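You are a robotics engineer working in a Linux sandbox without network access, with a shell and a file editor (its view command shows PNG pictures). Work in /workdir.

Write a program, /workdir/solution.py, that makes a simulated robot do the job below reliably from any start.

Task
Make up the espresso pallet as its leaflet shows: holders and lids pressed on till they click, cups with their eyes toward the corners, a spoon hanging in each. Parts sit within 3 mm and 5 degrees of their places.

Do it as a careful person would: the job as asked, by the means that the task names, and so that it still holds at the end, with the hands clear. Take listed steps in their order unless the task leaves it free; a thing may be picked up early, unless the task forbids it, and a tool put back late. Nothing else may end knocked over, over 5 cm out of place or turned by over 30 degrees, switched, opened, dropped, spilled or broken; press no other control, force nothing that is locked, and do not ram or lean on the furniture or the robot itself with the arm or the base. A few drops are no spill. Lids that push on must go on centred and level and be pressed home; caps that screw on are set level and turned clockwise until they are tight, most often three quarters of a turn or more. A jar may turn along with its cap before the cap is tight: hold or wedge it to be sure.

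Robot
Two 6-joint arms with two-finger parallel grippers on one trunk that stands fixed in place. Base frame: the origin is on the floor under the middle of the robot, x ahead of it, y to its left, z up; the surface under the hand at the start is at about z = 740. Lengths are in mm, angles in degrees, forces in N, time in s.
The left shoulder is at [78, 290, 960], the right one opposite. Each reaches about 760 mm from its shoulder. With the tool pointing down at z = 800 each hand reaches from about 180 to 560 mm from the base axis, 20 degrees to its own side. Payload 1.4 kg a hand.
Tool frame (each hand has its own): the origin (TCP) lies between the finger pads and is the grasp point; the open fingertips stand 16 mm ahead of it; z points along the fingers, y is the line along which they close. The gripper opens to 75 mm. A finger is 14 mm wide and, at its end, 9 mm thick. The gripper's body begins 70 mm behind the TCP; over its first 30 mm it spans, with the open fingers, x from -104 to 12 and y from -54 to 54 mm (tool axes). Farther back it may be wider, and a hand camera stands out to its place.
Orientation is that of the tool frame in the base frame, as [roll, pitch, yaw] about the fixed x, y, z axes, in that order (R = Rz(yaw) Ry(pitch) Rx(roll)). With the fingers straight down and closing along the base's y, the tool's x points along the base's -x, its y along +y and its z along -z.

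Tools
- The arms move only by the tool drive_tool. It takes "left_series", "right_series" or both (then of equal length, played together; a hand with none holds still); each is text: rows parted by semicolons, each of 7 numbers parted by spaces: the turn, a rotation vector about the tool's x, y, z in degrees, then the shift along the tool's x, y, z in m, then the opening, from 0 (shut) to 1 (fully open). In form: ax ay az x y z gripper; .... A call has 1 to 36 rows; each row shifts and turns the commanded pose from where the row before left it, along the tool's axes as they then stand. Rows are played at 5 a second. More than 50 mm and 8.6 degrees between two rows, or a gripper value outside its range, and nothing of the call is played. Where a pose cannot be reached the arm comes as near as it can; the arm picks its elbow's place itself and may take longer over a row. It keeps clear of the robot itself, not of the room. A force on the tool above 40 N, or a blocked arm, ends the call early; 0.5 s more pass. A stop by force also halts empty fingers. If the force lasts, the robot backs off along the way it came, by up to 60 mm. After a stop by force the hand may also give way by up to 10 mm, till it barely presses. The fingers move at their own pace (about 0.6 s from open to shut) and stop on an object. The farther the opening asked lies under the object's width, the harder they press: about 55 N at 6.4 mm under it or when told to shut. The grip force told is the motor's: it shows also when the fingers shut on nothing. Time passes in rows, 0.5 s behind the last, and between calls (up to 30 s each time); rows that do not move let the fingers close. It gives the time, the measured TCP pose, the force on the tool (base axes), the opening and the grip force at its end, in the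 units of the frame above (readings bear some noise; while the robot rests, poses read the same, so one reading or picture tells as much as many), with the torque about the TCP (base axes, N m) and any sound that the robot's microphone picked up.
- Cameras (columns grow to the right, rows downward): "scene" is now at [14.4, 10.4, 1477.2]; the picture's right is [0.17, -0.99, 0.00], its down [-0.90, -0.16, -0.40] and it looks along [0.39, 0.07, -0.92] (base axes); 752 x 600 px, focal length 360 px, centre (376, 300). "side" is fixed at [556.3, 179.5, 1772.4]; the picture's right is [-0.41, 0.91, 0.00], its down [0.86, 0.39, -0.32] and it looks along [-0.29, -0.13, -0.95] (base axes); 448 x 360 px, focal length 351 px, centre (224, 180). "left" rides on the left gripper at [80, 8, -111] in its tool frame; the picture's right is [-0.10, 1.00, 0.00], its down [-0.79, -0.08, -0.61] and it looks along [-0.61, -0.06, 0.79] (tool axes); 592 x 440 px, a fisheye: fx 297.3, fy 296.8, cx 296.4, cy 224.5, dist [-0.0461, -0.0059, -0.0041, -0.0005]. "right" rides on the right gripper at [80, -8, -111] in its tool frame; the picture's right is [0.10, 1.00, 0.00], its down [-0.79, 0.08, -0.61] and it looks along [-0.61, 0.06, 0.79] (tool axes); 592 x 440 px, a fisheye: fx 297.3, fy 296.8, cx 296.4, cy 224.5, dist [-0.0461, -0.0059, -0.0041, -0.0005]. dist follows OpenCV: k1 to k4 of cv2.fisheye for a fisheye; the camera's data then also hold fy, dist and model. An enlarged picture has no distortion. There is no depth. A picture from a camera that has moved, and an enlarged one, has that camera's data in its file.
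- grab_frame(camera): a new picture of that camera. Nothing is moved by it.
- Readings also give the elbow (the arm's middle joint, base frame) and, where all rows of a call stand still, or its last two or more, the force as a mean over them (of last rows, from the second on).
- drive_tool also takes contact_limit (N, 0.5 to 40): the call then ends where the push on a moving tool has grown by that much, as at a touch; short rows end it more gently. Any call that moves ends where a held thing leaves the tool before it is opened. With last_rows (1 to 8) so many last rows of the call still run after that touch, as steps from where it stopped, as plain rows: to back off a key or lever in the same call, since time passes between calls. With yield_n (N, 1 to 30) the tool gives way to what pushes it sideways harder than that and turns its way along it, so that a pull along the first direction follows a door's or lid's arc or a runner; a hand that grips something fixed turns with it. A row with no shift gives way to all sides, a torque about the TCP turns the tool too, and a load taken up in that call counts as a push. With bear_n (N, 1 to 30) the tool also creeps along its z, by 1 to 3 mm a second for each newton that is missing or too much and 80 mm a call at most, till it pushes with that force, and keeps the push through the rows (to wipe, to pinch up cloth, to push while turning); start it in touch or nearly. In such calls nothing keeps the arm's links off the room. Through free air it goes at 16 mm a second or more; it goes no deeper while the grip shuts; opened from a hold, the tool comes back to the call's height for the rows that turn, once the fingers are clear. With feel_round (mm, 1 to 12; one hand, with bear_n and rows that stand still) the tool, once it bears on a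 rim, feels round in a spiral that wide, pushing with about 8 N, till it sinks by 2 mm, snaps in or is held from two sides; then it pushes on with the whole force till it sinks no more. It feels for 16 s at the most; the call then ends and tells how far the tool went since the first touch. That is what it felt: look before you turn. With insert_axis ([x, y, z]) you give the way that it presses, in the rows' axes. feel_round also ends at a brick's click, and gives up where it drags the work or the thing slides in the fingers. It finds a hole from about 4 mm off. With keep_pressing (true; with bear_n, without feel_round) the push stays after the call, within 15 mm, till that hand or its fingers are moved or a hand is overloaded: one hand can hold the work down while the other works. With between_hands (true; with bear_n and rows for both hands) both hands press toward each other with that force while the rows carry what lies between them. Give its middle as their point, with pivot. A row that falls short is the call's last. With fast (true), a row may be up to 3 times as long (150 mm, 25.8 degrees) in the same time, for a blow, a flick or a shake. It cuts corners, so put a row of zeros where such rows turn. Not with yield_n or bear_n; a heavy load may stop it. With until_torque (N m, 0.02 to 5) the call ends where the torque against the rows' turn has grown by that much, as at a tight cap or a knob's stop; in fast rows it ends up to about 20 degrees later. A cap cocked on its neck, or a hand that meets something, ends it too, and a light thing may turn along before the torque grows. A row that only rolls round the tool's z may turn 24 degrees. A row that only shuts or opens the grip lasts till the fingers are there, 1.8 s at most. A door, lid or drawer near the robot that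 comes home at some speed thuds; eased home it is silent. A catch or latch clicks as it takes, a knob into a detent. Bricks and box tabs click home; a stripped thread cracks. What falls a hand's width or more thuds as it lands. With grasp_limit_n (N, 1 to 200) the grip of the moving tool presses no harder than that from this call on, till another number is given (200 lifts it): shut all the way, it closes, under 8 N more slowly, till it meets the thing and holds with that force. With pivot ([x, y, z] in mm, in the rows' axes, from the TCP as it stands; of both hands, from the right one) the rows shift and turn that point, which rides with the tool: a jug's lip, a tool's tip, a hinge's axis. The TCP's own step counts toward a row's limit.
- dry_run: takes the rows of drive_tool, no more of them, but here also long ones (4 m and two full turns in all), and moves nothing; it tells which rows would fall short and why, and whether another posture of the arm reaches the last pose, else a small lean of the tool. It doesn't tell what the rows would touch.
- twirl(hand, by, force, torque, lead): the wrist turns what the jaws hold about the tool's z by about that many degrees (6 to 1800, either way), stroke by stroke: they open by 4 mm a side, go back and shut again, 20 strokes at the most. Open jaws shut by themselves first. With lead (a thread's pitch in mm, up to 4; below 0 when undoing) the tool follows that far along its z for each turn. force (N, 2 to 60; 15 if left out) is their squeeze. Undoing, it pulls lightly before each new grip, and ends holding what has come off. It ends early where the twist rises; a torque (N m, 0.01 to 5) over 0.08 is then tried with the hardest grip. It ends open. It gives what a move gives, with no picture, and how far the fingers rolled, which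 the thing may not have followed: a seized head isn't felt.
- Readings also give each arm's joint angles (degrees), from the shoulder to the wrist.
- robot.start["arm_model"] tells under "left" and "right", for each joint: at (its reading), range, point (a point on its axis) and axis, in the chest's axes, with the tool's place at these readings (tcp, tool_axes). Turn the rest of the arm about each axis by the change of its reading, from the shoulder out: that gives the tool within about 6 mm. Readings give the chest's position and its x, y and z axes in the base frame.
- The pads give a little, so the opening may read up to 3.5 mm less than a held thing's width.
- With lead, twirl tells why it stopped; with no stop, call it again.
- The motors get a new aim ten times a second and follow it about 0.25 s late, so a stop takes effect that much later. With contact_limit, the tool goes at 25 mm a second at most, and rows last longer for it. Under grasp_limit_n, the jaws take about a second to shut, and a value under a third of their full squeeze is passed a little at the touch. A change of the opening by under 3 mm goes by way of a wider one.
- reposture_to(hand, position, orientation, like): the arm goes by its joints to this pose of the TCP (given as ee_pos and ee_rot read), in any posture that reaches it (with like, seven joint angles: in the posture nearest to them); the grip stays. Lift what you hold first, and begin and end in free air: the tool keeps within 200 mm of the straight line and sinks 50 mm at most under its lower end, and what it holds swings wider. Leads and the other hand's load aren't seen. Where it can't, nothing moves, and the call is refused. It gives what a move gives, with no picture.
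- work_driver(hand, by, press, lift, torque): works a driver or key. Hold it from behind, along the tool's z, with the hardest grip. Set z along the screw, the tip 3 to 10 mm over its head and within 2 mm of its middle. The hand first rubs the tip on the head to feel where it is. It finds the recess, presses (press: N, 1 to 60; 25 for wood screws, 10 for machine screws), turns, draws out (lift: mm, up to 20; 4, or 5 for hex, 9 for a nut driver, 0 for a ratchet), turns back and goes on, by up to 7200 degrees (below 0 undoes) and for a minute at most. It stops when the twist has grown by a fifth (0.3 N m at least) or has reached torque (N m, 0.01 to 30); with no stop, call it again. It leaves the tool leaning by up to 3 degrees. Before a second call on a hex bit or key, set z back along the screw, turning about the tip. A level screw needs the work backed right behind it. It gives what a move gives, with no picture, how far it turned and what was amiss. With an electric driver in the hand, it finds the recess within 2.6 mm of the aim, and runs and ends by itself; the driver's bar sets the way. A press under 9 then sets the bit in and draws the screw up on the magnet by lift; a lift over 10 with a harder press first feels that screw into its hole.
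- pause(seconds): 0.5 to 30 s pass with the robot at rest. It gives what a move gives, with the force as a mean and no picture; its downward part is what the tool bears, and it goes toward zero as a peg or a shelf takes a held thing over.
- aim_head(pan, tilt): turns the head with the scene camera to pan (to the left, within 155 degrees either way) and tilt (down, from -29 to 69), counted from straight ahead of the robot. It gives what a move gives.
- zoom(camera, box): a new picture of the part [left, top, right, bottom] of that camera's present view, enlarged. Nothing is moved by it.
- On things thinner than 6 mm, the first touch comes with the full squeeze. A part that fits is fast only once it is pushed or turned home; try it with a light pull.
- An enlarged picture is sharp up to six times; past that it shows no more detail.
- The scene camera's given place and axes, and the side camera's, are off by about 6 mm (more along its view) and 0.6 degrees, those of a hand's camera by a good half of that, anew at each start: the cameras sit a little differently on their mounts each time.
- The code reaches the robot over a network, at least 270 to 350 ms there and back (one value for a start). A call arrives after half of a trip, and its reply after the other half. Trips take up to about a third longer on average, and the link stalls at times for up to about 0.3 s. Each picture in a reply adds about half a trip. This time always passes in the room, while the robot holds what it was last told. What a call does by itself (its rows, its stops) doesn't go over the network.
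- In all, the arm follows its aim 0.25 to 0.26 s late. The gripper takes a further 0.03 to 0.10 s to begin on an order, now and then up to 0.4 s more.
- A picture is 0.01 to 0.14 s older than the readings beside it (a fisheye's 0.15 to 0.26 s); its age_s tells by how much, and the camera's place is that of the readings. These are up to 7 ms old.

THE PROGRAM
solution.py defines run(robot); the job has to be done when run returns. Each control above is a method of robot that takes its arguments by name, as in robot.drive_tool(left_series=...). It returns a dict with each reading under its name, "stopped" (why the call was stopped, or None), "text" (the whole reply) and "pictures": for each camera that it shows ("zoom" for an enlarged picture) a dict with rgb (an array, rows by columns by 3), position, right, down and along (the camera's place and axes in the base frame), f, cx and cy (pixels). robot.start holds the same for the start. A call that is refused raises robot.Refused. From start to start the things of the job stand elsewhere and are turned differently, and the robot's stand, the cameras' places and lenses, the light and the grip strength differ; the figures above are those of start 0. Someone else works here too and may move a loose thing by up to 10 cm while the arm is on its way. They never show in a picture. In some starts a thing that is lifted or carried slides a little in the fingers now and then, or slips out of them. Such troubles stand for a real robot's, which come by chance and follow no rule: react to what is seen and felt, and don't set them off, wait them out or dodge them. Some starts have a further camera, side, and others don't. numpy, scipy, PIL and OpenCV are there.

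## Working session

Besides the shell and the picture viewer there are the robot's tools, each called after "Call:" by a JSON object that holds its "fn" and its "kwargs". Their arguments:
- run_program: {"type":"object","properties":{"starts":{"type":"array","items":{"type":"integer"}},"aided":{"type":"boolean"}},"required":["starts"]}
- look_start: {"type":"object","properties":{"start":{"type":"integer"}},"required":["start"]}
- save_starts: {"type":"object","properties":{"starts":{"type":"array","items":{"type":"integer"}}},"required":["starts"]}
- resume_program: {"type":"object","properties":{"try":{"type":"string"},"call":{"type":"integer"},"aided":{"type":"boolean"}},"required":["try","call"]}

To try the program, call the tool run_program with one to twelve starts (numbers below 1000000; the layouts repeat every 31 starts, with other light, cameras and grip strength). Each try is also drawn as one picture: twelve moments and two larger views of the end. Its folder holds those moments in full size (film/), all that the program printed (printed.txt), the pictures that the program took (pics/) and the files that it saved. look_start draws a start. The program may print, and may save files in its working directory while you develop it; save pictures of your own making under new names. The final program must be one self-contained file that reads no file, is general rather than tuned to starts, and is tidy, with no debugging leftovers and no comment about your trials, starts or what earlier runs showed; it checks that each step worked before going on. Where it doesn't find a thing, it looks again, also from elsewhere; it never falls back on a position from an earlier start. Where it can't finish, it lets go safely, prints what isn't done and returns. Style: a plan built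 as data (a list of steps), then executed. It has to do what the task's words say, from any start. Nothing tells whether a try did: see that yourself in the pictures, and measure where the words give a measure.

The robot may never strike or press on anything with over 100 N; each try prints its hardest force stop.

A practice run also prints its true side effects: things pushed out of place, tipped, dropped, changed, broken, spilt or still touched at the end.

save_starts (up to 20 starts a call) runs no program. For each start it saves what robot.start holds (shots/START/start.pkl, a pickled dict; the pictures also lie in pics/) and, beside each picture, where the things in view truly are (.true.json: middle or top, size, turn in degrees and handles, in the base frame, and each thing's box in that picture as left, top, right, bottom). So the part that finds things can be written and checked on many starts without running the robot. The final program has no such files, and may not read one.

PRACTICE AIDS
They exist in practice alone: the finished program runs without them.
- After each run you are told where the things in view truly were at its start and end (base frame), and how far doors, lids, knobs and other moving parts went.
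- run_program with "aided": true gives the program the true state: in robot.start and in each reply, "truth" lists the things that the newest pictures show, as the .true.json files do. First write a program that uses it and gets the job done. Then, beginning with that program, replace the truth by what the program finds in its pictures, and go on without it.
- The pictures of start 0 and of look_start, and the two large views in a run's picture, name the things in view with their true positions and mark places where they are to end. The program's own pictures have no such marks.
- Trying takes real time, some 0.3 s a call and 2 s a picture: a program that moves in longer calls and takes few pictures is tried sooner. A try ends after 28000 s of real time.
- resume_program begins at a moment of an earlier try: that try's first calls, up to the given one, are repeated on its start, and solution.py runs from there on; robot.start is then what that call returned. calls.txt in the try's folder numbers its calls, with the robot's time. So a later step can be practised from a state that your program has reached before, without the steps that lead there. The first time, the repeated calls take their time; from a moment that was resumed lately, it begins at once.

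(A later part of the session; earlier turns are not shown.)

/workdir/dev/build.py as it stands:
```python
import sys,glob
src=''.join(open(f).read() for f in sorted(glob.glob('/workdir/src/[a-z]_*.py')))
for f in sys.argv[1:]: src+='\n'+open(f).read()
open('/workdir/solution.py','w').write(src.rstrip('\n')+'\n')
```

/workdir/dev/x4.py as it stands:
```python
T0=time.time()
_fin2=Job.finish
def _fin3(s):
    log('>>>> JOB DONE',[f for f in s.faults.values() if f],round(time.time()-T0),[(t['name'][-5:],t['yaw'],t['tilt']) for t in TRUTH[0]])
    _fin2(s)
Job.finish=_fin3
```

```bash
cd /workdir; cat src/g_plan.py
```

```text
# ---------------------------------------------------------------- grasps and ways

HOVER = 36.0                        # the hand looks from this far over a grasp
PITCHES = (0, 8, -8, 16, -16, 24, -24, 31, 38, 45, 49, 53)
LOOKOUT = shift(x=-15, z=-115)      # the tool, from the middle of a thing that it looks over
LIFTS = {HOLDER: 30.0, CUP: 42.0, LID: 32.0, SPOON: 82.0}       # to come clear of a seat
DROPS = (8, 15, 22, 29, 46)         # a spoon is let go this far over its seat
PINCHES = ((0, 0, 0), (2, -2, 0), (2, 2, 0), (1.5, 0, 2.5), (3, 2, 2.5))    # of a spoon: cost, aside, higher
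ASTRIDE = (15.0, 27.0)              # the opening round a spoon's top: across its flat, across its edges
OUT_OF_REACH = 100                  # the cost of a move that cannot be made
MOST_SHIFT = 42.0                   # of the plate, from where it stood
SAFE = 20.0                         # kept from all things on the way


def tips_at(height, heading, pitch):
    """The tool with the lower corner of its fingertips on the z axis, at that height."""
    return hand_pose((0, 0, height), heading, pitch) @ shift(-1 - 8 * math.sin(math.radians(pitch)), 0, -TIP)


@functools.cache
def grasps_of(kind):
    """The tool's poses in a part's frame that hold it between the fingertips: (cost, pose)."""
    grasps = []
    for heading, pitch in itertools.product(range(0, 360, 180 if kind is SPOON else 15), PITCHES):
        cost = abs(pitch - 4) / 14
        if kind is SPOON:
            grasps += [(cost + extra, hand_pose((0, 0, 0), heading, pitch) @ shift(aside, 0, -TIP - kind.tips - higher))
                       for extra, aside, higher in PINCHES]
        elif {CUP: abs(wrap(heading, 180)) <= 45, HOLDER: abs(wrap(heading, 90)) != 30}.get(kind, True):
            grasps.append((cost + 3 * (kind is CUP and abs(wrap(heading)) < 90), tips_at(kind.tips, heading, pitch)))
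    return grasps


def lean_of(spoon, upright):
    """How far a spoon's top leans toward the x and the y of that pose."""
    return np.degrees(np.arcsin(spoon.pose[:3, 2] @ upright[:3, :2]))


def twist_of(spoon):
    """How far a hanging spoon is turned from the way that its cup was meant to face."""
    return wrap(yaw_of(inv(spoon.base.seat) @ spoon.base.offset @ spoon.offset), SPOON.period)


def lack_of_room(plate):
    """How much too near the robot's board the cups' eyes would be, on a plate at that pose."""
    return BOARD_EDGE[0] + 50 - min((plate @ corner @ EYE)[0, 3] for corner in CORNERS)


def opening_for(kind):
    return min(FULL_OPENING, kind.width + (9 if kind is SPOON else 18))


def loose_opening(kind):
    return kind.width + (6 if kind is SPOON else 10)


def nearby(solids, pose):
    return [(solid, at) for solid, at in solids
            if norm(apply(at, solid.middle)[:2] - pose[:2, 3]) < solid.radius + 260]


@dataclass
class Move:
    """One arm takes a part with this grasp, and sets it at `offset` on `base`."""
    arm: Arm
    part: Part
    grasp: np.ndarray               # the tool in the part's frame
    base: Part
    offset: np.ndarray
    drop: float = 0.0               # how far over its seat it is let go
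    cost: float = 0.0

    @property
    def goal(self):
        return self.offset if self.base is None else self.base.pose @ self.offset

    def tools(self):
        """Where the tool is to take the part, and where it is to leave it."""
        return self.part.pose @ self.grasp, raised(self.goal, self.drop) @ self.grasp


def cheapest(moves):
    return min((move for move in moves if move.cost < np.inf), key=lambda move: move.cost, default=None)


class Planner:
    """Chooses arms, grasps and ways that keep clear of the bench's things."""

    def __init__(self, bench, arms):
        self.bench, self.arms = bench, arms
        self.shunned = []           # (arm, tool pose, cost) where something did not work

    def strain(self, arm, tool, lift):
        """How awkward it is to hold the tool there and to lift it; inf where it cannot."""
        room = arm.room(tool)
        if room > 4:
            room = min(room, arm.room(raised(tool, lift)) + 2)
        body = arm.body_room(tool) if room > 4 else -np.inf
        if body < -8:
            return np.inf
        return 20 / room + max(0, 20 - body) / 8 + sum(
            cost for other, pose, cost in self.shunned if other is arm and norm(to_twist(inv(pose) @ tool)) < 12)

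    @staticmethod
    def blindness(kind, base, tool):
        """How ill the hand's camera shows a seat from there: at a slant, or from behind the lid."""
        pitch = math.degrees(math.asin(-tool[2, 0]))
        if base is None:
            return 0
        if kind is not SPOON:
            return max(0, pitch - 31) / 3
        if base.kind is CUP and tool[:3, 1] @ base.pose[:3, 1] > 0:
            return 1 + max(0, pitch) ** 2 / 60
        return 0

    def screening(self, tool, point):
        """The cost of the robot's board standing between the hand's camera and the point."""
        camera = apply(tool, CAMERA_AT)
        if min(camera[0], point[0]) > BOARD_EDGE[0] + 30:
            return 0
        return max(0, 9 - gaps(np.linspace(camera, point, 30), self.bench.board).min())

    def squeeze(self, kind, tool, opening, solids):
        """How tight it is for the hand there; inf where it would touch something."""
        skin = hand_skin(opening)
        if kind is SPOON:
            skin = np.r_[skin, hand_skin(kind.width)[:2 * len(FINGER_SKIN)]]
        else:
            skin[:, 2] = np.minimum(skin[:, 2], TIP - 5)
        points, near = apply(tool, skin), skin[:, 2] > -25
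        gap = np.minimum(gaps(points, solids, 20.0), points[:, 2] - TABLE)
        least = min(gap[near].min() + (1.7 if kind is SPOON else 0), gap[~near].min() - 5)
        return 8 / least if least > 2.5 else np.inf

    def grasps(self, kind, start, solids, base=None):
        """The ways to take a part that stands at `start` on that base: (cost, arm, grasp), best first."""
        found = []
        solids = nearby(solids, start) + moved(kind.bulk[1:] if kind is CUP else [], start)
        for arm, (cost, grasp) in itertools.product(self.arms, grasps_of(kind)):
            cost += self.strain(arm, levelled(start, start[2, 3]) @ grasp, max(HOVER, LIFTS[kind]))
            if cost < np.inf and arm.room(start @ grasp) > 2:
                cost += 2 * self.blindness(kind, base, start @ grasp) + self.screening(start @ grasp, start[:3, 3])
                found.append((cost + self.squeeze(kind, start @ grasp, opening_for(kind), solids), arm, grasp))
        return sorted((item for item in found if item[0] < np.inf), key=lambda item: item[0])

    def best_move(self, part, grasps, base, offset, solids, limit=np.inf):
        """The best move of a part to a place with one of the grasps, or None."""
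        kind, best = part.kind, None
        goal = offset if base is None else base.pose @ offset
        solids = nearby(solids, goal)
        for (first, arm, grasp), angle in itertools.product(grasps, range(0, 360, kind.period)):
            if first + 1 >= limit:
                break
            seated = goal @ turn(2, angle) @ grasp
            for drop in DROPS if kind is SPOON else (0,):
                tool = raised(seated, drop)
                cost = first + self.blindness(kind, base, tool) + max(0, drop - DROPS[0]) / 7
                if cost + 1 < limit:
                    cost += self.strain(arm, tool, LIFTS[kind] - drop)
                if cost + 1 < limit:
                    cost += self.squeeze(kind, tool, loose_opening(kind), solids)
                    if cost < limit:
                        limit, best = cost, Move(arm, part, grasp, base, offset @ turn(2, angle), drop, cost)
        return best

    def best_straddle(self, spoon, axis):
        """The best pose astride a hanging spoon's top, the fingers closing along that axis, as a move.

        Across the flat, the hand is turned against the spoon's twist, which has play between the fingers.
        """
        goal, solids, moves = spoon.base.pose @ HUNG, nearby(self.bench.obstacles(spoon), spoon.pose), []
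        untwist = 0 if axis or abs(twist_of(spoon)) < 2.5 else -np.clip(twist_of(spoon), -5, 5)
        for arm, heading, pitch in itertools.product(self.arms, (180,) if axis else (90, -90), PITCHES[:-2]):
            grasp = tips_at(8.5, heading + untwist, pitch)
            cost = abs(pitch - 12) / 14 + self.strain(arm, goal @ grasp, HOVER)
            if cost < np.inf:
                cost += self.squeeze(SPOON, goal @ grasp, ASTRIDE[axis], solids)
            moves.append(Move(arm, spoon, grasp, spoon.base, HUNG, 0, cost))
        return cheapest(moves)

    def best_shove(self, handles, motion):
        """The best move that takes one of the handles through a small level motion, or None."""
        moves = [Move(arm, handle, grasp, None, motion @ handle.pose, 0,
                      cost + self.strain(arm, motion @ handle.pose @ grasp, HOVER)) for handle in handles
                 for cost, arm, grasp in self.grasps(handle.kind, handle.pose, self.bench.obstacles(handle))]
        return cheapest(moves)

    def bars_rack(self, pose):
        """Whether the finished pallet, at that pose, would be in the hands' way to a spoon in the rack."""
        solids = self.bench.once_built(pose, LID, SPOON)
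        return not all(any(cost < 8 for cost, _, _ in self.grasps(SPOON, spoon.pose, solids))
                       for spoon in self.bench.all_of(SPOON))

    def plate_shift(self):
        """The shift that the plate needs, away from the robot's board or out of the way to the rack, or None."""
        bench, plate = self.bench, self.bench.plate
        most = MOST_SHIFT - apart(plate.pose, plate.seat)
        others = [part for part in bench.parts if part.root is not plate]
        shifts = ()
        if lack_of_room(plate.pose) > 12:
            shifts = (toward(way, length) for length in np.arange(min(lack_of_room(plate.pose), most), 12, -5)
                      for way in (0, 20, -20))
        elif self.bars_rack(plate.pose):
            shifts = (toward(way, length + 5) for length in np.arange(8, most - 4, 4) for way in range(90, 271, 30)
                      if lack_of_room(toward(way, length) @ plate.pose) < 5
                      and not self.bars_rack(toward(way, length) @ plate.pose))
        return next((motion for motion in shifts if bench.room_for(PLATE, motion @ plate.pose, others) > 8), None)

    def clearings(self, part):
        """Free places on the table, within easy reach."""
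        bench = self.bench
        spots = grid(700, 25) + [0, 0, TABLE]
        spots = spots[(spots @ bench.table[:, :3].T + bench.table[:, 3]).max(1) < 0]
        room = gaps(spots + [0, 0, 12], bench.obstacles(part), 85.0)
        reach = np.hypot(spots[:, 0] - SHOULDER[0], abs(spots[:, 1]) - SHOULDER[1])
        awkward = abs(reach - 370) / 4 + abs(spots[:, 1]) / 20 - room
        chosen = []
        for i in np.argsort(awkward):
            if room[i] > part.kind.radius + 14 and spots[i, 0] > 260 and len(chosen) < 6 \
                    and all(norm(spots[i] - other) > 60 for other in chosen):
                chosen.append(spots[i])
        return chosen

    def rests(self, part):
        """Places where the part may be set down on its way: (base, offset)."""
        if part.kind is SPOON:
            slots = [(cup, HUNG) for cup in self.bench.all_of(CUP)]
            slots = [(rack, slot) for rack in self.bench.all_of(RACK) for slot in RACK_SLOTS] + slots
            return [(base, slot) for base, slot in slots
                    if all(apart(base.pose @ slot, spoon.pose) > 15 for spoon in self.bench.all_of(SPOON))]
        return [(None, standing(*spot, yaw)) for spot in self.clearings(part)
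                for yaw in np.arange(0, part.kind.period, 30)]

    def hardship(self, spoons, cup, solids):
        """How hard it would be to hang the spoons straight in that cup, all told."""
        moves = [self.best_move(spoon, self.grasps(SPOON, spoon.pose, solids), cup, HUNG, solids)
                 for spoon in spoons]
        return sum(move.cost if move else OUT_OF_REACH for move in moves)

    def replaceable(self, free):
        """The hung spoons whose eye one of the free spoons could get to."""
        return [spoon for spoon in self.bench.all_of(SPOON) if spoon not in free
                and self.hardship(free, spoon.base, self.bench.obstacles(spoon, *free)) < OUT_OF_REACH * len(free)]

    def next_move(self, parts, base, offset):
        """The move that brings one of the parts to the place, or else nearer to it."""
        best, least, grasps = None, np.inf, {}
        for part in parts:
            solids = self.bench.obstacles(part)
            grasps[part] = self.grasps(part.kind, part.pose, solids, part.base)
            best = self.best_move(part, grasps[part], base, offset, solids, least) or best
            least = best.cost if best else least
        if least < 11 or (best and apart(best.part.pose, best.goal) < 15):
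            return best
        part = min(parts, key=lambda p: grasps[p][0][0] if grasps[p] else np.inf)
        solids = self.bench.obstacles(part)
        for rest in self.rests(part):
            move = self.best_move(part, grasps[part], *rest, solids, least - 6)
            onward = move and self.best_move(part, self.grasps(part.kind, move.goal, solids, move.base),
                                             base, offset, solids, least - move.cost - 3)
            if onward:
                best, least = move, move.cost + onward.cost + 3
            if least < 13:
                break
        return best

    def lookouts(self, arms, part, heading=None):
        """Poses high over the part, best first and each from another side: (arm, pose).

        They show a cup's eye; a spoon is seen aslant from outside, which shows its lean both ways.
        """
        cup = next((p for p in (part, part.base) if p and p.kind is CUP), None)
        hung = any(member.kind is SPOON for member in self.bench.group_of(part))
        solids, skin = nearby(self.bench.obstacles(), part.pose), hand_skin(FULL_OPENING)
        views, taken = [], []
        for arm, swing, pitch, lean in itertools.product(arms, range(-180, 180, 15), (-10, 0, 12, 25, 40, 55),
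                                                         (0, 18, 36)):
            facing = swing + (arm.heading if heading is None else heading)
            tool = hand_pose(part.middle, facing, pitch) @ LOOKOUT
            tool = raised(tool, max(0, TABLE + 125 - tool[2, 3]))
            outward = standing(*apply(tool, CAMERA_AT), bearing(part.middle - arm.shoulder))
            tool = outward @ turn(1, -lean) @ inv(outward) @ tool
            cost = abs(swing) / 70 + abs(pitch - 25 * hung) / 15 + lean / 12 + min(apart(arm.pose, tool), 300) / 100
            if cup:
                behind = math.cos(math.radians(facing - yaw_of(cup.pose)))
                cost += max(14 * (behind + 0.6), -3 * (behind + 0.6)) if hung \
                    else max(0, behind - 0.2) * (4 + pitch / 6)
            if not lean or arm.would_see(tool, part.middle):
                cost += self.strain(arm, tool, 0) + self.screening(tool, part.middle)
                views.append((cost, facing, arm, tool))
        for cost, facing, arm, tool in sorted(views, key=lambda view: view[0]):
            if cost < np.inf and all(abs(wrap(facing - other)) > 40 for other in taken) \
                    and gaps(apply(tool, skin), solids).min() > 12:
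                taken.append(facing)
                yield arm, tool

    def overlook(self, arm, point, heading, pitch=0.0):
        """A pose well over all things that the arm can reach, as near as may be to the one asked for."""
        solids, skin = self.bench.obstacles(), hand_skin(FULL_OPENING)
        for lean, swing in sorted(itertools.product((0, -10, 10, 20, 30), (0, -25, 25, -50, 50)), key=norm):
            tool = standing(*point[:2], TABLE, heading + swing) @ turn(1, -lean) \
                @ hand_pose((0, 0, point[2] - TABLE), 0, pitch)
            if self.strain(arm, tool, 0) < np.inf and gaps(apply(tool, skin), solids, 50.0).min() > 40:
                return tool
        return None

    def way(self, arm, goal):
        """Poses that lead up, across and down to the goal."""
        start, load = arm.pose, arm.load
        skin = hand_skin(max(arm.opening, arm.width))
        if load:
            skin = np.vstack([skin, apply(load.offset, load.kind.skin)])
        solids = self.bench.obstacles(load)

        def gap(pose):
            points = apply(pose, skin)
            return min(gaps(points, solids).min(), points[:, 2].min() - TABLE, arm.body_room(pose) + 5)

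        ways = []
        for height in min(start[2, 3], goal[2, 3]) + np.array([0, 25, 50, 80, 110, 150, 190]):
            for inward in (0, 1):
                tops = [raised(pose, max(0, height - pose[2, 3])) for pose in (start, goal)]
                across = arm.swing(*tops)
                if inward:
                    middle = hand_pose((330, np.mean([top[1, 3] for top in tops]), height), -20 * arm.side)
                    across = arm.swing(tops[0], middle) + arm.swing(middle, tops[1])
                least = min(gap(pose) for pose in across)
                up = [between(start, across[0], share) for share in (0.3, 0.6, 1)]
                down = [between(across[-1], goal, share) for share in (0.4, 0.7, 1)]
                for end, poses in ((start, up), (goal, down)):
                    tightest = min(gap(pose) for pose in poses)
                    if tightest < min(gap(end), SAFE) - 4:
                        least = min(least, tightest)
                ways.append((least, up + across + across[-1:] + down))
                if least >= SAFE:
                    return ways[-1][1]
        least, poses = max(ways, key=lambda item: item[0])
        if least < 4:
            raise Trouble(f'no clear way for the {arm.name} arm')
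        return poses
```

```bash
cd /workdir; cat src/h_work.py
```

```text
# ---------------------------------------------------------------- seeing from close by

TWISTED = 18.0                      # fingers that are nearer than this may hold a spoon askew


class Eyes:
    """Finds parts, standing or held, with a hand's camera."""

    def __init__(self, bench):
        self.bench = bench

    def take_bearings(self, arm, picture):
        """Finds where the camera is among the things, and so how far the arm's readings are off."""
        eye = picture.pose[:3, 3]
        near = [part for part in self.bench.parts if part.kind in (PLATE, HOLDER, CUP, LID)
                and norm(part.middle - eye) < 420]
        if not near:
            return
        frame = shift(*picture.on_level(picture.centre - [0, 120], TABLE))
        model = [piece for part in near for piece in moved(part.kind.body, inv(frame) @ part.pose)]
        hiders = arm.hiders() + self.bench.board
        fit = best_shift(picture, model, turns_of(frame, (0, -3, 3, -6, 6)),
                         48 if len(arm.views) < 2 else 24, hiders)
        for reach in (14, 6):
            fit = picture.fit(model, fit.pose, (15, 15, 15, 4, 4, 4), hiders, reach)
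        if fit.score > 0.5 and fit.matched > 100:
            arm.calibrate(frame @ inv(fit.pose) @ picture.pose)

    def sight(self, arm, part, reach, focus=None, afresh=False):
        """Finds a part anew, and before it what it stands on. Returns whether it was seen.

        With `afresh` it is not taken for granted that the part sits as it should.
        """
        kind, focus = part.kind, part.middle if focus is None else focus
        if part.base is None:
            for member in self.bench.group_of(part)[1:]:
                if member.kind is not SPOON:
                    member.reseat()
            size, tilt = (80, 1.5) if kind in (PLATE, RACK) else (kind.radius + reach + 4, 0.7)
            turns = turns_of(SAME, (0, -3.5, 3.5) if kind is RACK and reach > 10 else (0,))
            part.lost = not self.refit(arm, part, arm.look(focus, size), shift(*focus), reach,
                                       (5, 5, 5, tilt, tilt, 2), afresh, turns)
            if part.lost:
                raise Trouble(f'the {kind.name} is not where it was')
            return True
        self.sight(arm, part.base, reach, focus)
        if kind is SPOON:
            return self.sight_spoon(arm, part, afresh)
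        give = 2.0 if afresh else 0.2
        return self.refit(arm, part, arm.look(part.middle, kind.radius + 8), shift(*part.middle), 4,
                          (2, 2, give, give, give, 2), afresh)

    def sight_spoon(self, arm, part, afresh):
        """Finds how a spoon leans and is twisted in its slot. Returns whether it was seen."""
        picture, mouth, before = arm.look(part.middle, SPOON.radius + 8), shift(z=-HANG), part.offset
        hiders = arm.hiders() + self.bench.obstacles(part)
        if len(picture.outline(SPOON.body, part.pose, hiders)[0]) < 35:
            return not afresh
        if not afresh and self.refit(arm, part, picture, part.pose @ mouth, 1, (0.4, 0.7, 0.6, 0.7, 0.3, 1), False):
            return True
        part.offset = part.seat
        if self.refit(arm, part, picture, part.pose @ mouth, 3, (0.7, 0.7, 0.5, 2, 2, 4), True,
                      leans(np.arange(-7.5, 8, 2.5), range(-9, 10, 3))):
            twists = {angle: picture.fit(SPOON.body, part.pose @ turn(2, angle), (0.7, 0.7, 0.5, 1, 1, 1), hiders,
                                         1.5, part.pose @ mouth) for angle in range(-12, 13, 3)}
            fit = twists[max(twists, key=lambda angle: twists[angle].score - abs(angle) / 250)]
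            if fit.score > 0.6 and picture.fit(placed([BOWL]), fit.pose, [0.1] * 6, hiders, 1.5).score > 0.52:
                part.pose = fit.pose
                return True
        part.offset = before
        return False

    def refit(self, arm, part, picture, frame, reach, doubt, afresh, variants=(SAME,)):
        """Fits the part, with all that it carries, to the picture. Returns whether it is there."""
        kind, bench = part.kind, self.bench
        hiders = arm.hiders() + bench.obstacles(*bench.group_of(part))
        doubt = (*doubt[:5], 0.01) if kind.marks else doubt
        fit = locate(picture, bench.model_of(part, 'body'), part.pose, frame, reach, doubt, hiders, variants)
        if not fit.confirms(part.pose):
            return False
        pose = self.turned(picture, part, fit.pose, arm.hiders() + bench.obstacles(part), afresh)
        part.pose = picture.fit(bench.model_of(part, 'whole'), pose, np.minimum(doubt, 2), hiders, 1.5,
                                frame).pose
        return True

    @staticmethod
    def turned(picture, part, pose, hiders, afresh):
        """The pose, turned as the part's marks show, if they do."""
        for span in (12, part.kind.period / 2)[:1 + afresh] if part.kind.marks else ():
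            found = fit_turn(picture, part.kind, pose, span, hiders)
            part.marks_seen = found is not None
            if part.marks_seen:
                return found
        return pose

    def stays(self, arm, part, focus):
        """Whether the part still stands where it did."""
        hiders = arm.hiders() + self.bench.obstacles(*self.bench.group_of(part))
        return self.bench.shows(arm.look(focus, 80), part, self.bench.model_of(part, 'body'), hiders)

    def strays(self, arm, part):
        """How far across the view the part has gone from where it was seen."""
        picture = arm.look(part.middle, part.kind.radius + 14)
        hiders = arm.hiders() + self.bench.obstacles(part, part.base)
        view = unit(part.middle - picture.pose[:3, 3])
        fit = locate(picture, part.kind.body, part.pose, shift(*part.middle), 10, (3, 3, 3, 1, 1, 0.01), hiders)
        return norm(np.cross(view, (fit.pose - part.pose)[:3, 3])) if fit.score > 0.5 else np.inf

    def sight_load(self, arm, give=0.3, lifted=True):
        """Finds how the part lies in the fingers; `give` is how far off that may be, if it has not slid.

        Returns whether it was seen.
        """
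        part, kind = arm.load, arm.load.kind
        if not arm.holds():
            raise Trouble(f'the {kind.name} has left the fingers')
        picture = arm.look(part.middle, kind.radius + 12)
        hiders = arm.hiders() + self.bench.obstacles(part)
        frame = standing(*apply(arm.pose, [0, 0, 10]), arm.heading)
        doubt = give * np.array([1, 0.5, 1, 0.4, 1, 0.01])
        fit = picture.fit(kind.body, part.pose, doubt, hiders, 2.5, frame)
        for search in [self.rolled] * (kind is SPOON) + [self.slid] * lifted:
            other = search(picture, kind, fit.pose, frame, hiders) if fit.score < 0.93 else fit
            if other.score > max(fit.score + 0.07, 0.58) and other.matched > max(fit.matched, 30):
                fit, doubt = other, (1, 0.5, 1, 2, 2, 0.01)
        if fit.score < 0.45 or fit.matched < 20:
            return False
        if kind is SPOON and lifted and arm.width < TWISTED:
            fit = self.twisted(picture, arm, fit.pose, hiders)
        pose = self.turned(picture, part, fit.pose, hiders, kind is not CUP)
        part.pose = picture.fit(kind.whole, pose, np.minimum(doubt, 2), hiders, 1.5, frame).pose
        return True

    @staticmethod
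    def rolled(picture, kind, pose, frame, hiders):
        """The best fit of a spoon that the closing fingers have rolled over toward one of them."""
        return locate(picture, kind.body, pose, frame, 1, (1, 0.5, 1, 1.5, 1, 0.01), hiders,
                      leans((0,), range(-14, 15, 2)))

    @staticmethod
    def twisted(picture, arm, pose, hiders):
        """The best fit of a spoon that may have turned about its own length between the pads."""
        was = wrap(90 - bearing((inv(pose) @ arm.pose)[:3, 1]), 180)
        fits = {angle: picture.fit(SPOON.body, pose @ turn(2, angle - was), (0.5, 0.5, 0.5, 1, 1, 1), hiders, 1.5, pose)
                for angle in (0, 8, -8, 12, -12, 16, -16, 20, -20)}
        return fits[max(fits, key=lambda angle: fits[angle].score - abs(angle) / 400 - abs(angle - was) / 800)]

    @staticmethod
    def slid(picture, kind, pose, frame, hiders):
        """The best fit of a held part that has slid along the pads and swung between them."""
        def merit(fit):
            change = to_twist(inv(frame) @ fit.pose @ inv(pose) @ frame)
            return fit.score - norm(change[:3]) / 80 - norm(change[3:]) / 300

        swings = [frame @ swing @ inv(frame) @ pose for swing in leans(range(-24, 25, 4))]
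        starts = [best_shift(picture, kind.body, [swung], 9, hiders, frame[:3, [0, 2, 1]].T, 0.08) for swung in swings]
        starts = sorted(starts, key=merit)[-4:] + [Fit(swung) for swung in swings[5:8]]
        return max((picture.fit(kind.body, start.pose, (1.5, 0.7, 1.5, 2, 3, 0.01), hiders, 2.5, frame)
                    for start in starts), key=merit)


# ---------------------------------------------------------------- picking up and setting down

CLEAR = {HOLDER: 9.0, CUP: 24.0, LID: 15.0, SPOON: 60.0}        # just over its seat's highest point
NUDGES = (0, 0, 1.2, -1.2, 2.2)     # outward from a slot's middle, try by try
FLANKING = (5.5, 18.5)              # the opening that just leaves a spoon's top free
PLAY = 2.0                          # how far the fingers then go before it follows
SWAY = 0.36                         # how far its top moves for a degree of lean
TOUCH = 7.0                         # N
PRESSES = (6, 9, 12, 15, 18, 22, 26)


class Hands:
    """Moves the arms, and the parts with them."""

    def __init__(self, robot, bench):
        self.bench, self.eyes = bench, Eyes(bench)
        self.arms = [Arm(robot, name, bench.hear) for name in SIDES]
        self.planner = Planner(bench, self.arms)
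        self.ends = []              # where the part last picked was, and was to go: (base, offset)
        self.surveyed = set()       # the parts that were checked since a hand last touched any

    def park(self, arm):
        aside = hand_pose((260, 470 * arm.side, 1000), 20 * arm.side)
        if apart(arm.pose, aside) > 40:
            arm.follow(self.planner.way(arm, aside))

    def travel(self, arm, goal):
        for other in self.arms:
            if other is not arm:
                self.park(other)
        arm.follow(self.planner.way(arm, goal))

    def limbs(self):
        return [piece for arm in self.arms for piece in arm.limbs()]

    def calibrate(self, arm):
        """Looks at the bench from several sides to learn how far the arm's readings are off."""
        bench = self.bench
        middle = bench.plate.pose[:3, 3]
        own = np.mean([part.middle for part in bench.parts if part.kind in (HOLDER, CUP, LID)
                       and (part.middle[1] - middle[1]) * arm.side > 0] or [middle], 0)
        shifts = []
        for point, swing, pitch, height in ((middle, 0, 5, 930), (middle, 70, 5, 900), (own, 60, 10, 920),
                                            (own, 0, 30, 930), (own, -65, 0, 900), (middle, -70, -5, 900)):
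            heading = bearing(point - arm.shoulder) + swing
            point = np.r_[np.clip(point[0], 320, 460), point[1], height]
            view = self.planner.overlook(arm, point, heading, pitch)
            if view is None:
                continue
            self.travel(arm, view)
            picture = arm.look()
            found, score = arm.find_fingers(picture)
            if score > 0.5:
                shifts.append(found)
                arm.mount_shift = np.median(shifts, 0)
            picture.pose = arm.pose @ arm.mount(arm.errors)
            self.eyes.take_bearings(arm, picture)
        if len(arm.views) < 3:
            raise Trouble(f'the {arm.name} camera does not show the bench as it should')

    def reach_round(self, arm, part, opening, target):
        """Brings the open hand round the part by sight; `target` tells where the tool is to be."""
        arm.opening = opening
        self.surveyed.clear()
        self.travel(arm, raised(target(), HOVER))
        for reach, height, within in ((12, 12, 2), (4, 0, 1.3)):
            if not self.eyes.sight(arm, part, reach) and height:
                raise Trouble(f'the {part.kind.name} is not to be seen')
            tool = target()
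            arm.settle(raised(tool, arm.pose[2, 3] - tool[2, 3]), 2.5, tries=1)
            arm.settle(raised(tool, height), within)

    def take_hold(self, move):
        """Grips the part. Returns how it lies in the hand."""
        arm, part, kind = move.arm, move.part, move.part.kind
        self.reach_round(arm, part, opening_for(kind), lambda: move.tools()[0])
        for _ in range(3 * (kind is SPOON)):
            if arm.push > TOUCH:
                arm.drive([raised(arm.aim, 2.5)] * 2)
            aside = (inv(arm.pose) @ part.pose)[1, 3] if self.eyes.sight(arm, part, 3) else 0
            if abs(aside) < 0.7:
                break
            arm.drive([arm.aim @ shift(y=aside)] * 2)
        arm.grip(kind.force)
        if not -5 < arm.width - kind.width < 3:
            raise Trouble(f'the fingers missed the {kind.name}')
        offset = inv(arm.pose) @ part.pose
        return shift(y=-offset[1, 3]) @ offset

    def pick(self, move):
        arm, part, kind, base = move.arm, move.part, move.part.kind, move.part.base
        offset = self.take_hold(move)
        self.ends = [(base, part.seat if base else part.offset), (move.base, move.offset)]
        start = base.pose @ part.seat if kind is SPOON else part.pose
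        part.base, part.offset, part.handled, arm.load = arm, offset, True, part
        if kind is SPOON:
            self.eyes.sight_load(arm, 1, lifted=False)
        tool = start @ inv(part.offset) if kind is SPOON else arm.pose
        arm.go([arm.aim_for(raised(tool, height)) for height in (3, LIFTS[kind])], 11, 4)
        if base and not self.eyes.stays(arm, base, start[:3, 3]):
            arm.drive([arm.aim_for(tool)], 5, contact_limit=20)
            self.let_go(arm, start, base)
            raise Trouble(f'the {kind.name} does not come out of the {base.kind.name}')
        self.eyes.sight_load(arm, 1 if kind is SPOON else 3)

    def straighten(self, move, axis):
        """Flanks a hanging spoon's top with the fingers, and eases it over till it no longer leans along that axis.

        Where the camera looks right along the spoon, the fingers' place tells how far it can still lean sideways.
        """
        arm, part = move.arm, move.part
        lean = lean_of(part, move.goal)[axis]
        self.reach_round(arm, part, ASTRIDE[axis], lambda: move.tools()[1])
        arm.grip(4, FLANKING[axis])
        for _ in range(8):
            if self.eyes.sight_spoon(arm, part, True):
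                lean = lean_of(part, move.goal)[axis]
            else:
                aside = apply(inv(move.goal) @ arm.pose, [0, 0, TIP])[1]
                lean = axis * np.clip(lean, (aside - PLAY) / SWAY, (aside + PLAY) / SWAY)
            if abs(lean) < 1.4:
                break
            arm.drive([shift(*move.goal[:3, axis] * np.clip(-SWAY * lean, -1, 1)) @ arm.aim], 0.5)
        arm.open(ASTRIDE[axis])
        arm.lift(HOVER)

    def shove(self, move, motion):
        """Grips a holder or a lid, and takes it and its base through a small level motion. A lid is left home."""
        arm, handle = move.arm, move.part
        offset = self.take_hold(move)
        end = motion @ handle.pose @ inv(offset)
        arm.drive([arm.aim_for(end)], 3, 1.5)
        arm.settle(end, 1 if handle.kind is LID else 4)
        handle.base.pose = motion @ handle.base.pose
        if handle.kind is LID:
            self.press(arm, handle, handle.pose, offset)
        arm.relax()
        arm.open(loose_opening(handle.kind))
        arm.lift(HOVER)

    def line_up(self, move, nudge):
        """Brings the held part just over its place, by sight."""
        arm, part, kind = move.arm, move.part, move.part.kind
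        foot = shift(z=-SPOON_TIP) if kind is SPOON else SAME
        for look in range(4):
            if not self.eyes.sight(arm, move.base, 4 if look else 14, move.goal[:3, 3]) and not look:
                raise Trouble(f'the {move.base.kind.name} is not as it was')
            if not self.eyes.sight_load(arm):
                raise Trouble(f'the {kind.name} does not lie in the fingers as it should')
            self.check_room(move)
            over = shift(*move.base.pose[:3, 0] * nudge) @ move.goal @ shift(z=CLEAR[kind])
            miss = to_twist(inv(over @ foot) @ part.pose @ foot)
            tool = over @ inv(part.offset)
            if miss[2] > 3:
                arm.settle(raised(tool, miss[2]), 2.5, tries=1)
            arm.step_to(raised(tool, 2 * (miss[2] > 8)))
            if arm.push > 2 * TOUCH:
                arm.lift(20)
                raise Trouble(f'the {kind.name} meets something over its place')
            if norm(miss[:2]) < 1.6 and abs(miss[2]) < 4.5 and norm(miss[3:]) < 1.3:
                return

    def check_room(self, move):
        """Makes sure that the hand can still go down with the part, as that now lies in it."""
        arm, part = move.arm, move.part
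        tool = raised(move.goal, move.drop) @ inv(part.offset)
        points = apply(tool, hand_skin(loose_opening(part.kind)))
        if arm.room(tool) < 0.5 or gaps(points, nearby(self.bench.obstacles(part), tool)).min() < -1.5:
            raise Trouble(f'the hand has no room with the {part.kind.name} lying so in it')

    def lower(self, move, end, step=2.0):
        """Lowers the part step by step till it bears, snaps or is `end` over its place. Returns its height.

        Only the upward force counts, as that along a stretched arm is mostly the joints' friction.
        A soft wrist gives way before the force shows, so a hand that lags bears too.
        """
        arm, part = move.arm, move.part
        for _ in range(30):
            height = part.pose[2, 3] - move.goal[2, 3]
            if not arm.holds():
                raise Trouble(f'the {part.kind.name} has left the fingers')
            if 'snap' in arm.heard or height < end + 0.7 or arm.push > TOUCH or arm.lag > 5:
                break
            arm.drive([shift(*move.goal[:3, 2] * -min(step, height - end)) @ arm.aim], 4)
        if arm.push > TOUCH / 2 or arm.lag > 5:
            arm.relax()
        return height

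    def touch_down(self, move, depth):
        """Goes down in one run, to `depth` under the part's place at the most, till something is felt."""
        arm = move.arm
        arm.drive([raised(arm.aim, move.goal[2, 3] - depth - move.part.pose[2, 3])], 3, contact_limit=TOUCH)

    def press(self, arm, part, goal, offset):
        """Presses the part, which lies at `offset` in the hand, harder and harder till it is home."""
        tool, pops = goal @ inv(offset), arm.heard.count('pop')
        for force in PRESSES:
            if self.bench.is_fast(part) or arm.heard.count('pop') > pops or apart(arm.pose, tool) > 4.5:
                break
            arm.bear(raised(tool, arm.pose[2, 3] - tool[2, 3]), force, offset)

    def thread(self, move):
        """Feels a spoon's tip into its slot, looks whether it went in, and lowers it on.

        A tip that misses the slot tips the light cup long before a force shows, so the lid is watched.
        """
        arm, part = move.arm, move.part
        lids = [other for other in self.bench.group_of(move.base) if other.kind is LID]

        def sinks(depth):
            end = SPOON_TIP - HANG - depth
            return self.lower(move, end, 1.7) < end + 2.5 and all(self.eyes.strays(arm, lid) < 3 for lid in lids)

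        if not all(sinks(depth) for depth in (0.8, 2.5, 4.5, 7.5)):
            return False
        for aside in (1, -1, 0) if move.drop < DROPS[-1] else ():
            if all(sinks(depth) for depth in (9.2, 11, 13, 15.5, 18)):
                arm.step_to(raised(move.goal, move.drop) @ inv(part.offset))
                break
            arm.step_to(move.goal @ shift(0, aside, SPOON_TIP - HANG - 7) @ inv(part.offset))
        return True

    def seat(self, move):
        """Takes the part down into its place. Returns whether it may be let go there."""
        arm, kind = move.arm, move.part.kind
        arm.heard = []
        if kind is SPOON:
            return self.thread(move)
        self.touch_down(move, 0 if kind is CUP else 1)
        if kind is CUP:
            return self.lower(move, 1) < 5
        if self.lower(move, 0) < 6:
            self.press(arm, move.part, move.goal, move.part.offset)
            arm.relax()
        return 'snap' in arm.heard

    def set_down(self, move):
        arm, part, kind = move.arm, move.part, move.part.kind
        self.travel(arm, raised(move.goal, LIFTS[kind]) @ inv(part.offset))
        if move.base is None:
            self.eyes.sight_load(arm)
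            arm.settle(raised(move.goal, 20) @ inv(part.offset), 2)
            arm.heard = []
            self.touch_down(move, 15)
            self.lower(move, -15)
            return self.let_go(arm, levelled(part.pose, TABLE), None)
        for nudge in NUDGES if kind is SPOON else (0, 0, 0):
            self.line_up(move, nudge)
            if self.seat(move):
                self.let_go(arm, move.goal, move.base)
                part.seat = move.offset
                return None
            arm.lift(move.goal[2, 3] + CLEAR[kind] + 3 - part.pose[2, 3])
        raise Trouble(f'the {kind.name} does not go home')

    def let_go(self, arm, pose, base):
        part, arm.load = arm.load, None
        arm.open(loose_opening(part.kind))
        part.rest(pose, base)
        arm.lift(HOVER)

    def put_away(self, arm):
        """Tries to set the held part down properly: where it came from, or at another free place."""
        part, solids = arm.load, self.bench.obstacles(arm.load)
        moves = (self.planner.best_move(part, [(0, arm, inv(part.offset))], *place, solids)
                 for place in self.ends[:1] + self.planner.rests(part))
        for move in itertools.islice(filter(None, moves), 3):
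            try:
                self.set_down(move)
            except Trouble:
                arm.wait()
            if not arm.holds():
                return

    def lay_down(self, arm):
        """Leaves whatever the hand holds on a free place of the table, however it lies in the fingers."""
        part = arm.load
        lowest = apply(arm.pose, np.r_[hand_skin(arm.width), apply(part.offset, part.kind.skin)])[:, 2].min()
        tools = [standing(*spot, yaw) @ shift(*-part.middle[:2], -lowest) @ arm.pose
                 for spot in self.planner.clearings(part) for yaw in range(0, 360, 30)]
        self.travel(arm, raised(min(tools, key=lambda tool: self.planner.strain(arm, tool, 30), default=arm.pose), 30))
        arm.drive([raised(arm.aim, -50)], 3, contact_limit=TOUCH)
        self.let_go(arm, levelled(part.pose, TABLE), None)
        part.lost = True

    def empty(self, arm):
        """Gets the hand free and clear, whatever it was about."""
        arm.wait()
        part = arm.load
        if arm.holds():
            self.put_away(arm)
        if arm.holds():
            self.lay_down(arm)
        elif arm.load:
            arm.load = None
            part.rest(levelled(part.pose, TABLE), None)
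            part.lost = True
        if arm.opening == 0:
            arm.open(min(FULL_OPENING, arm.width + 10))
        self.park(arm)
```

```bash
cd /workdir; export OMP_NUM_THREADS=1 OPENBLAS_NUM_THREADS=1; python3 dev/build.py dev/hooks.py dev/x4.py; (timeout 300 python3 dev/t_mock.py 3 1 0.05 2>&1 | tail -15) & (timeout 300 python3 dev/t_mock.py 19 2 0.05 2>&1 | tail -15); wait
```

```text
Traceback (most recent call last):
  File "/workdir/dev/t_mock.py", line 51, in <module>
    run(Mock(n))
        ~~~~^^^
  File "/workdir/dev/t_mock.py", line 10, in __init__
    super().__init__(n); s.T={};s.w={};s.t=0
    ~~~~~~~~~~~~~~~~^^^
  File "<string>", line 25, in __init__
FileNotFoundError: [Errno 2] No such file or directory: '/workdir/shots/19/start.pkl'
[53] Trouble with the holder at corner 3: mock trouble 49.
[68] Trouble with the holder at corner 3: mock trouble 57.
[97] Trouble with the cup at corner 3: mock trouble 83.
[150] Trouble with the cup at corner 2: mock trouble 71.
[325] Trouble with the spoon at corner 1: mock trouble 90.
[469] The pallet is made up.
```

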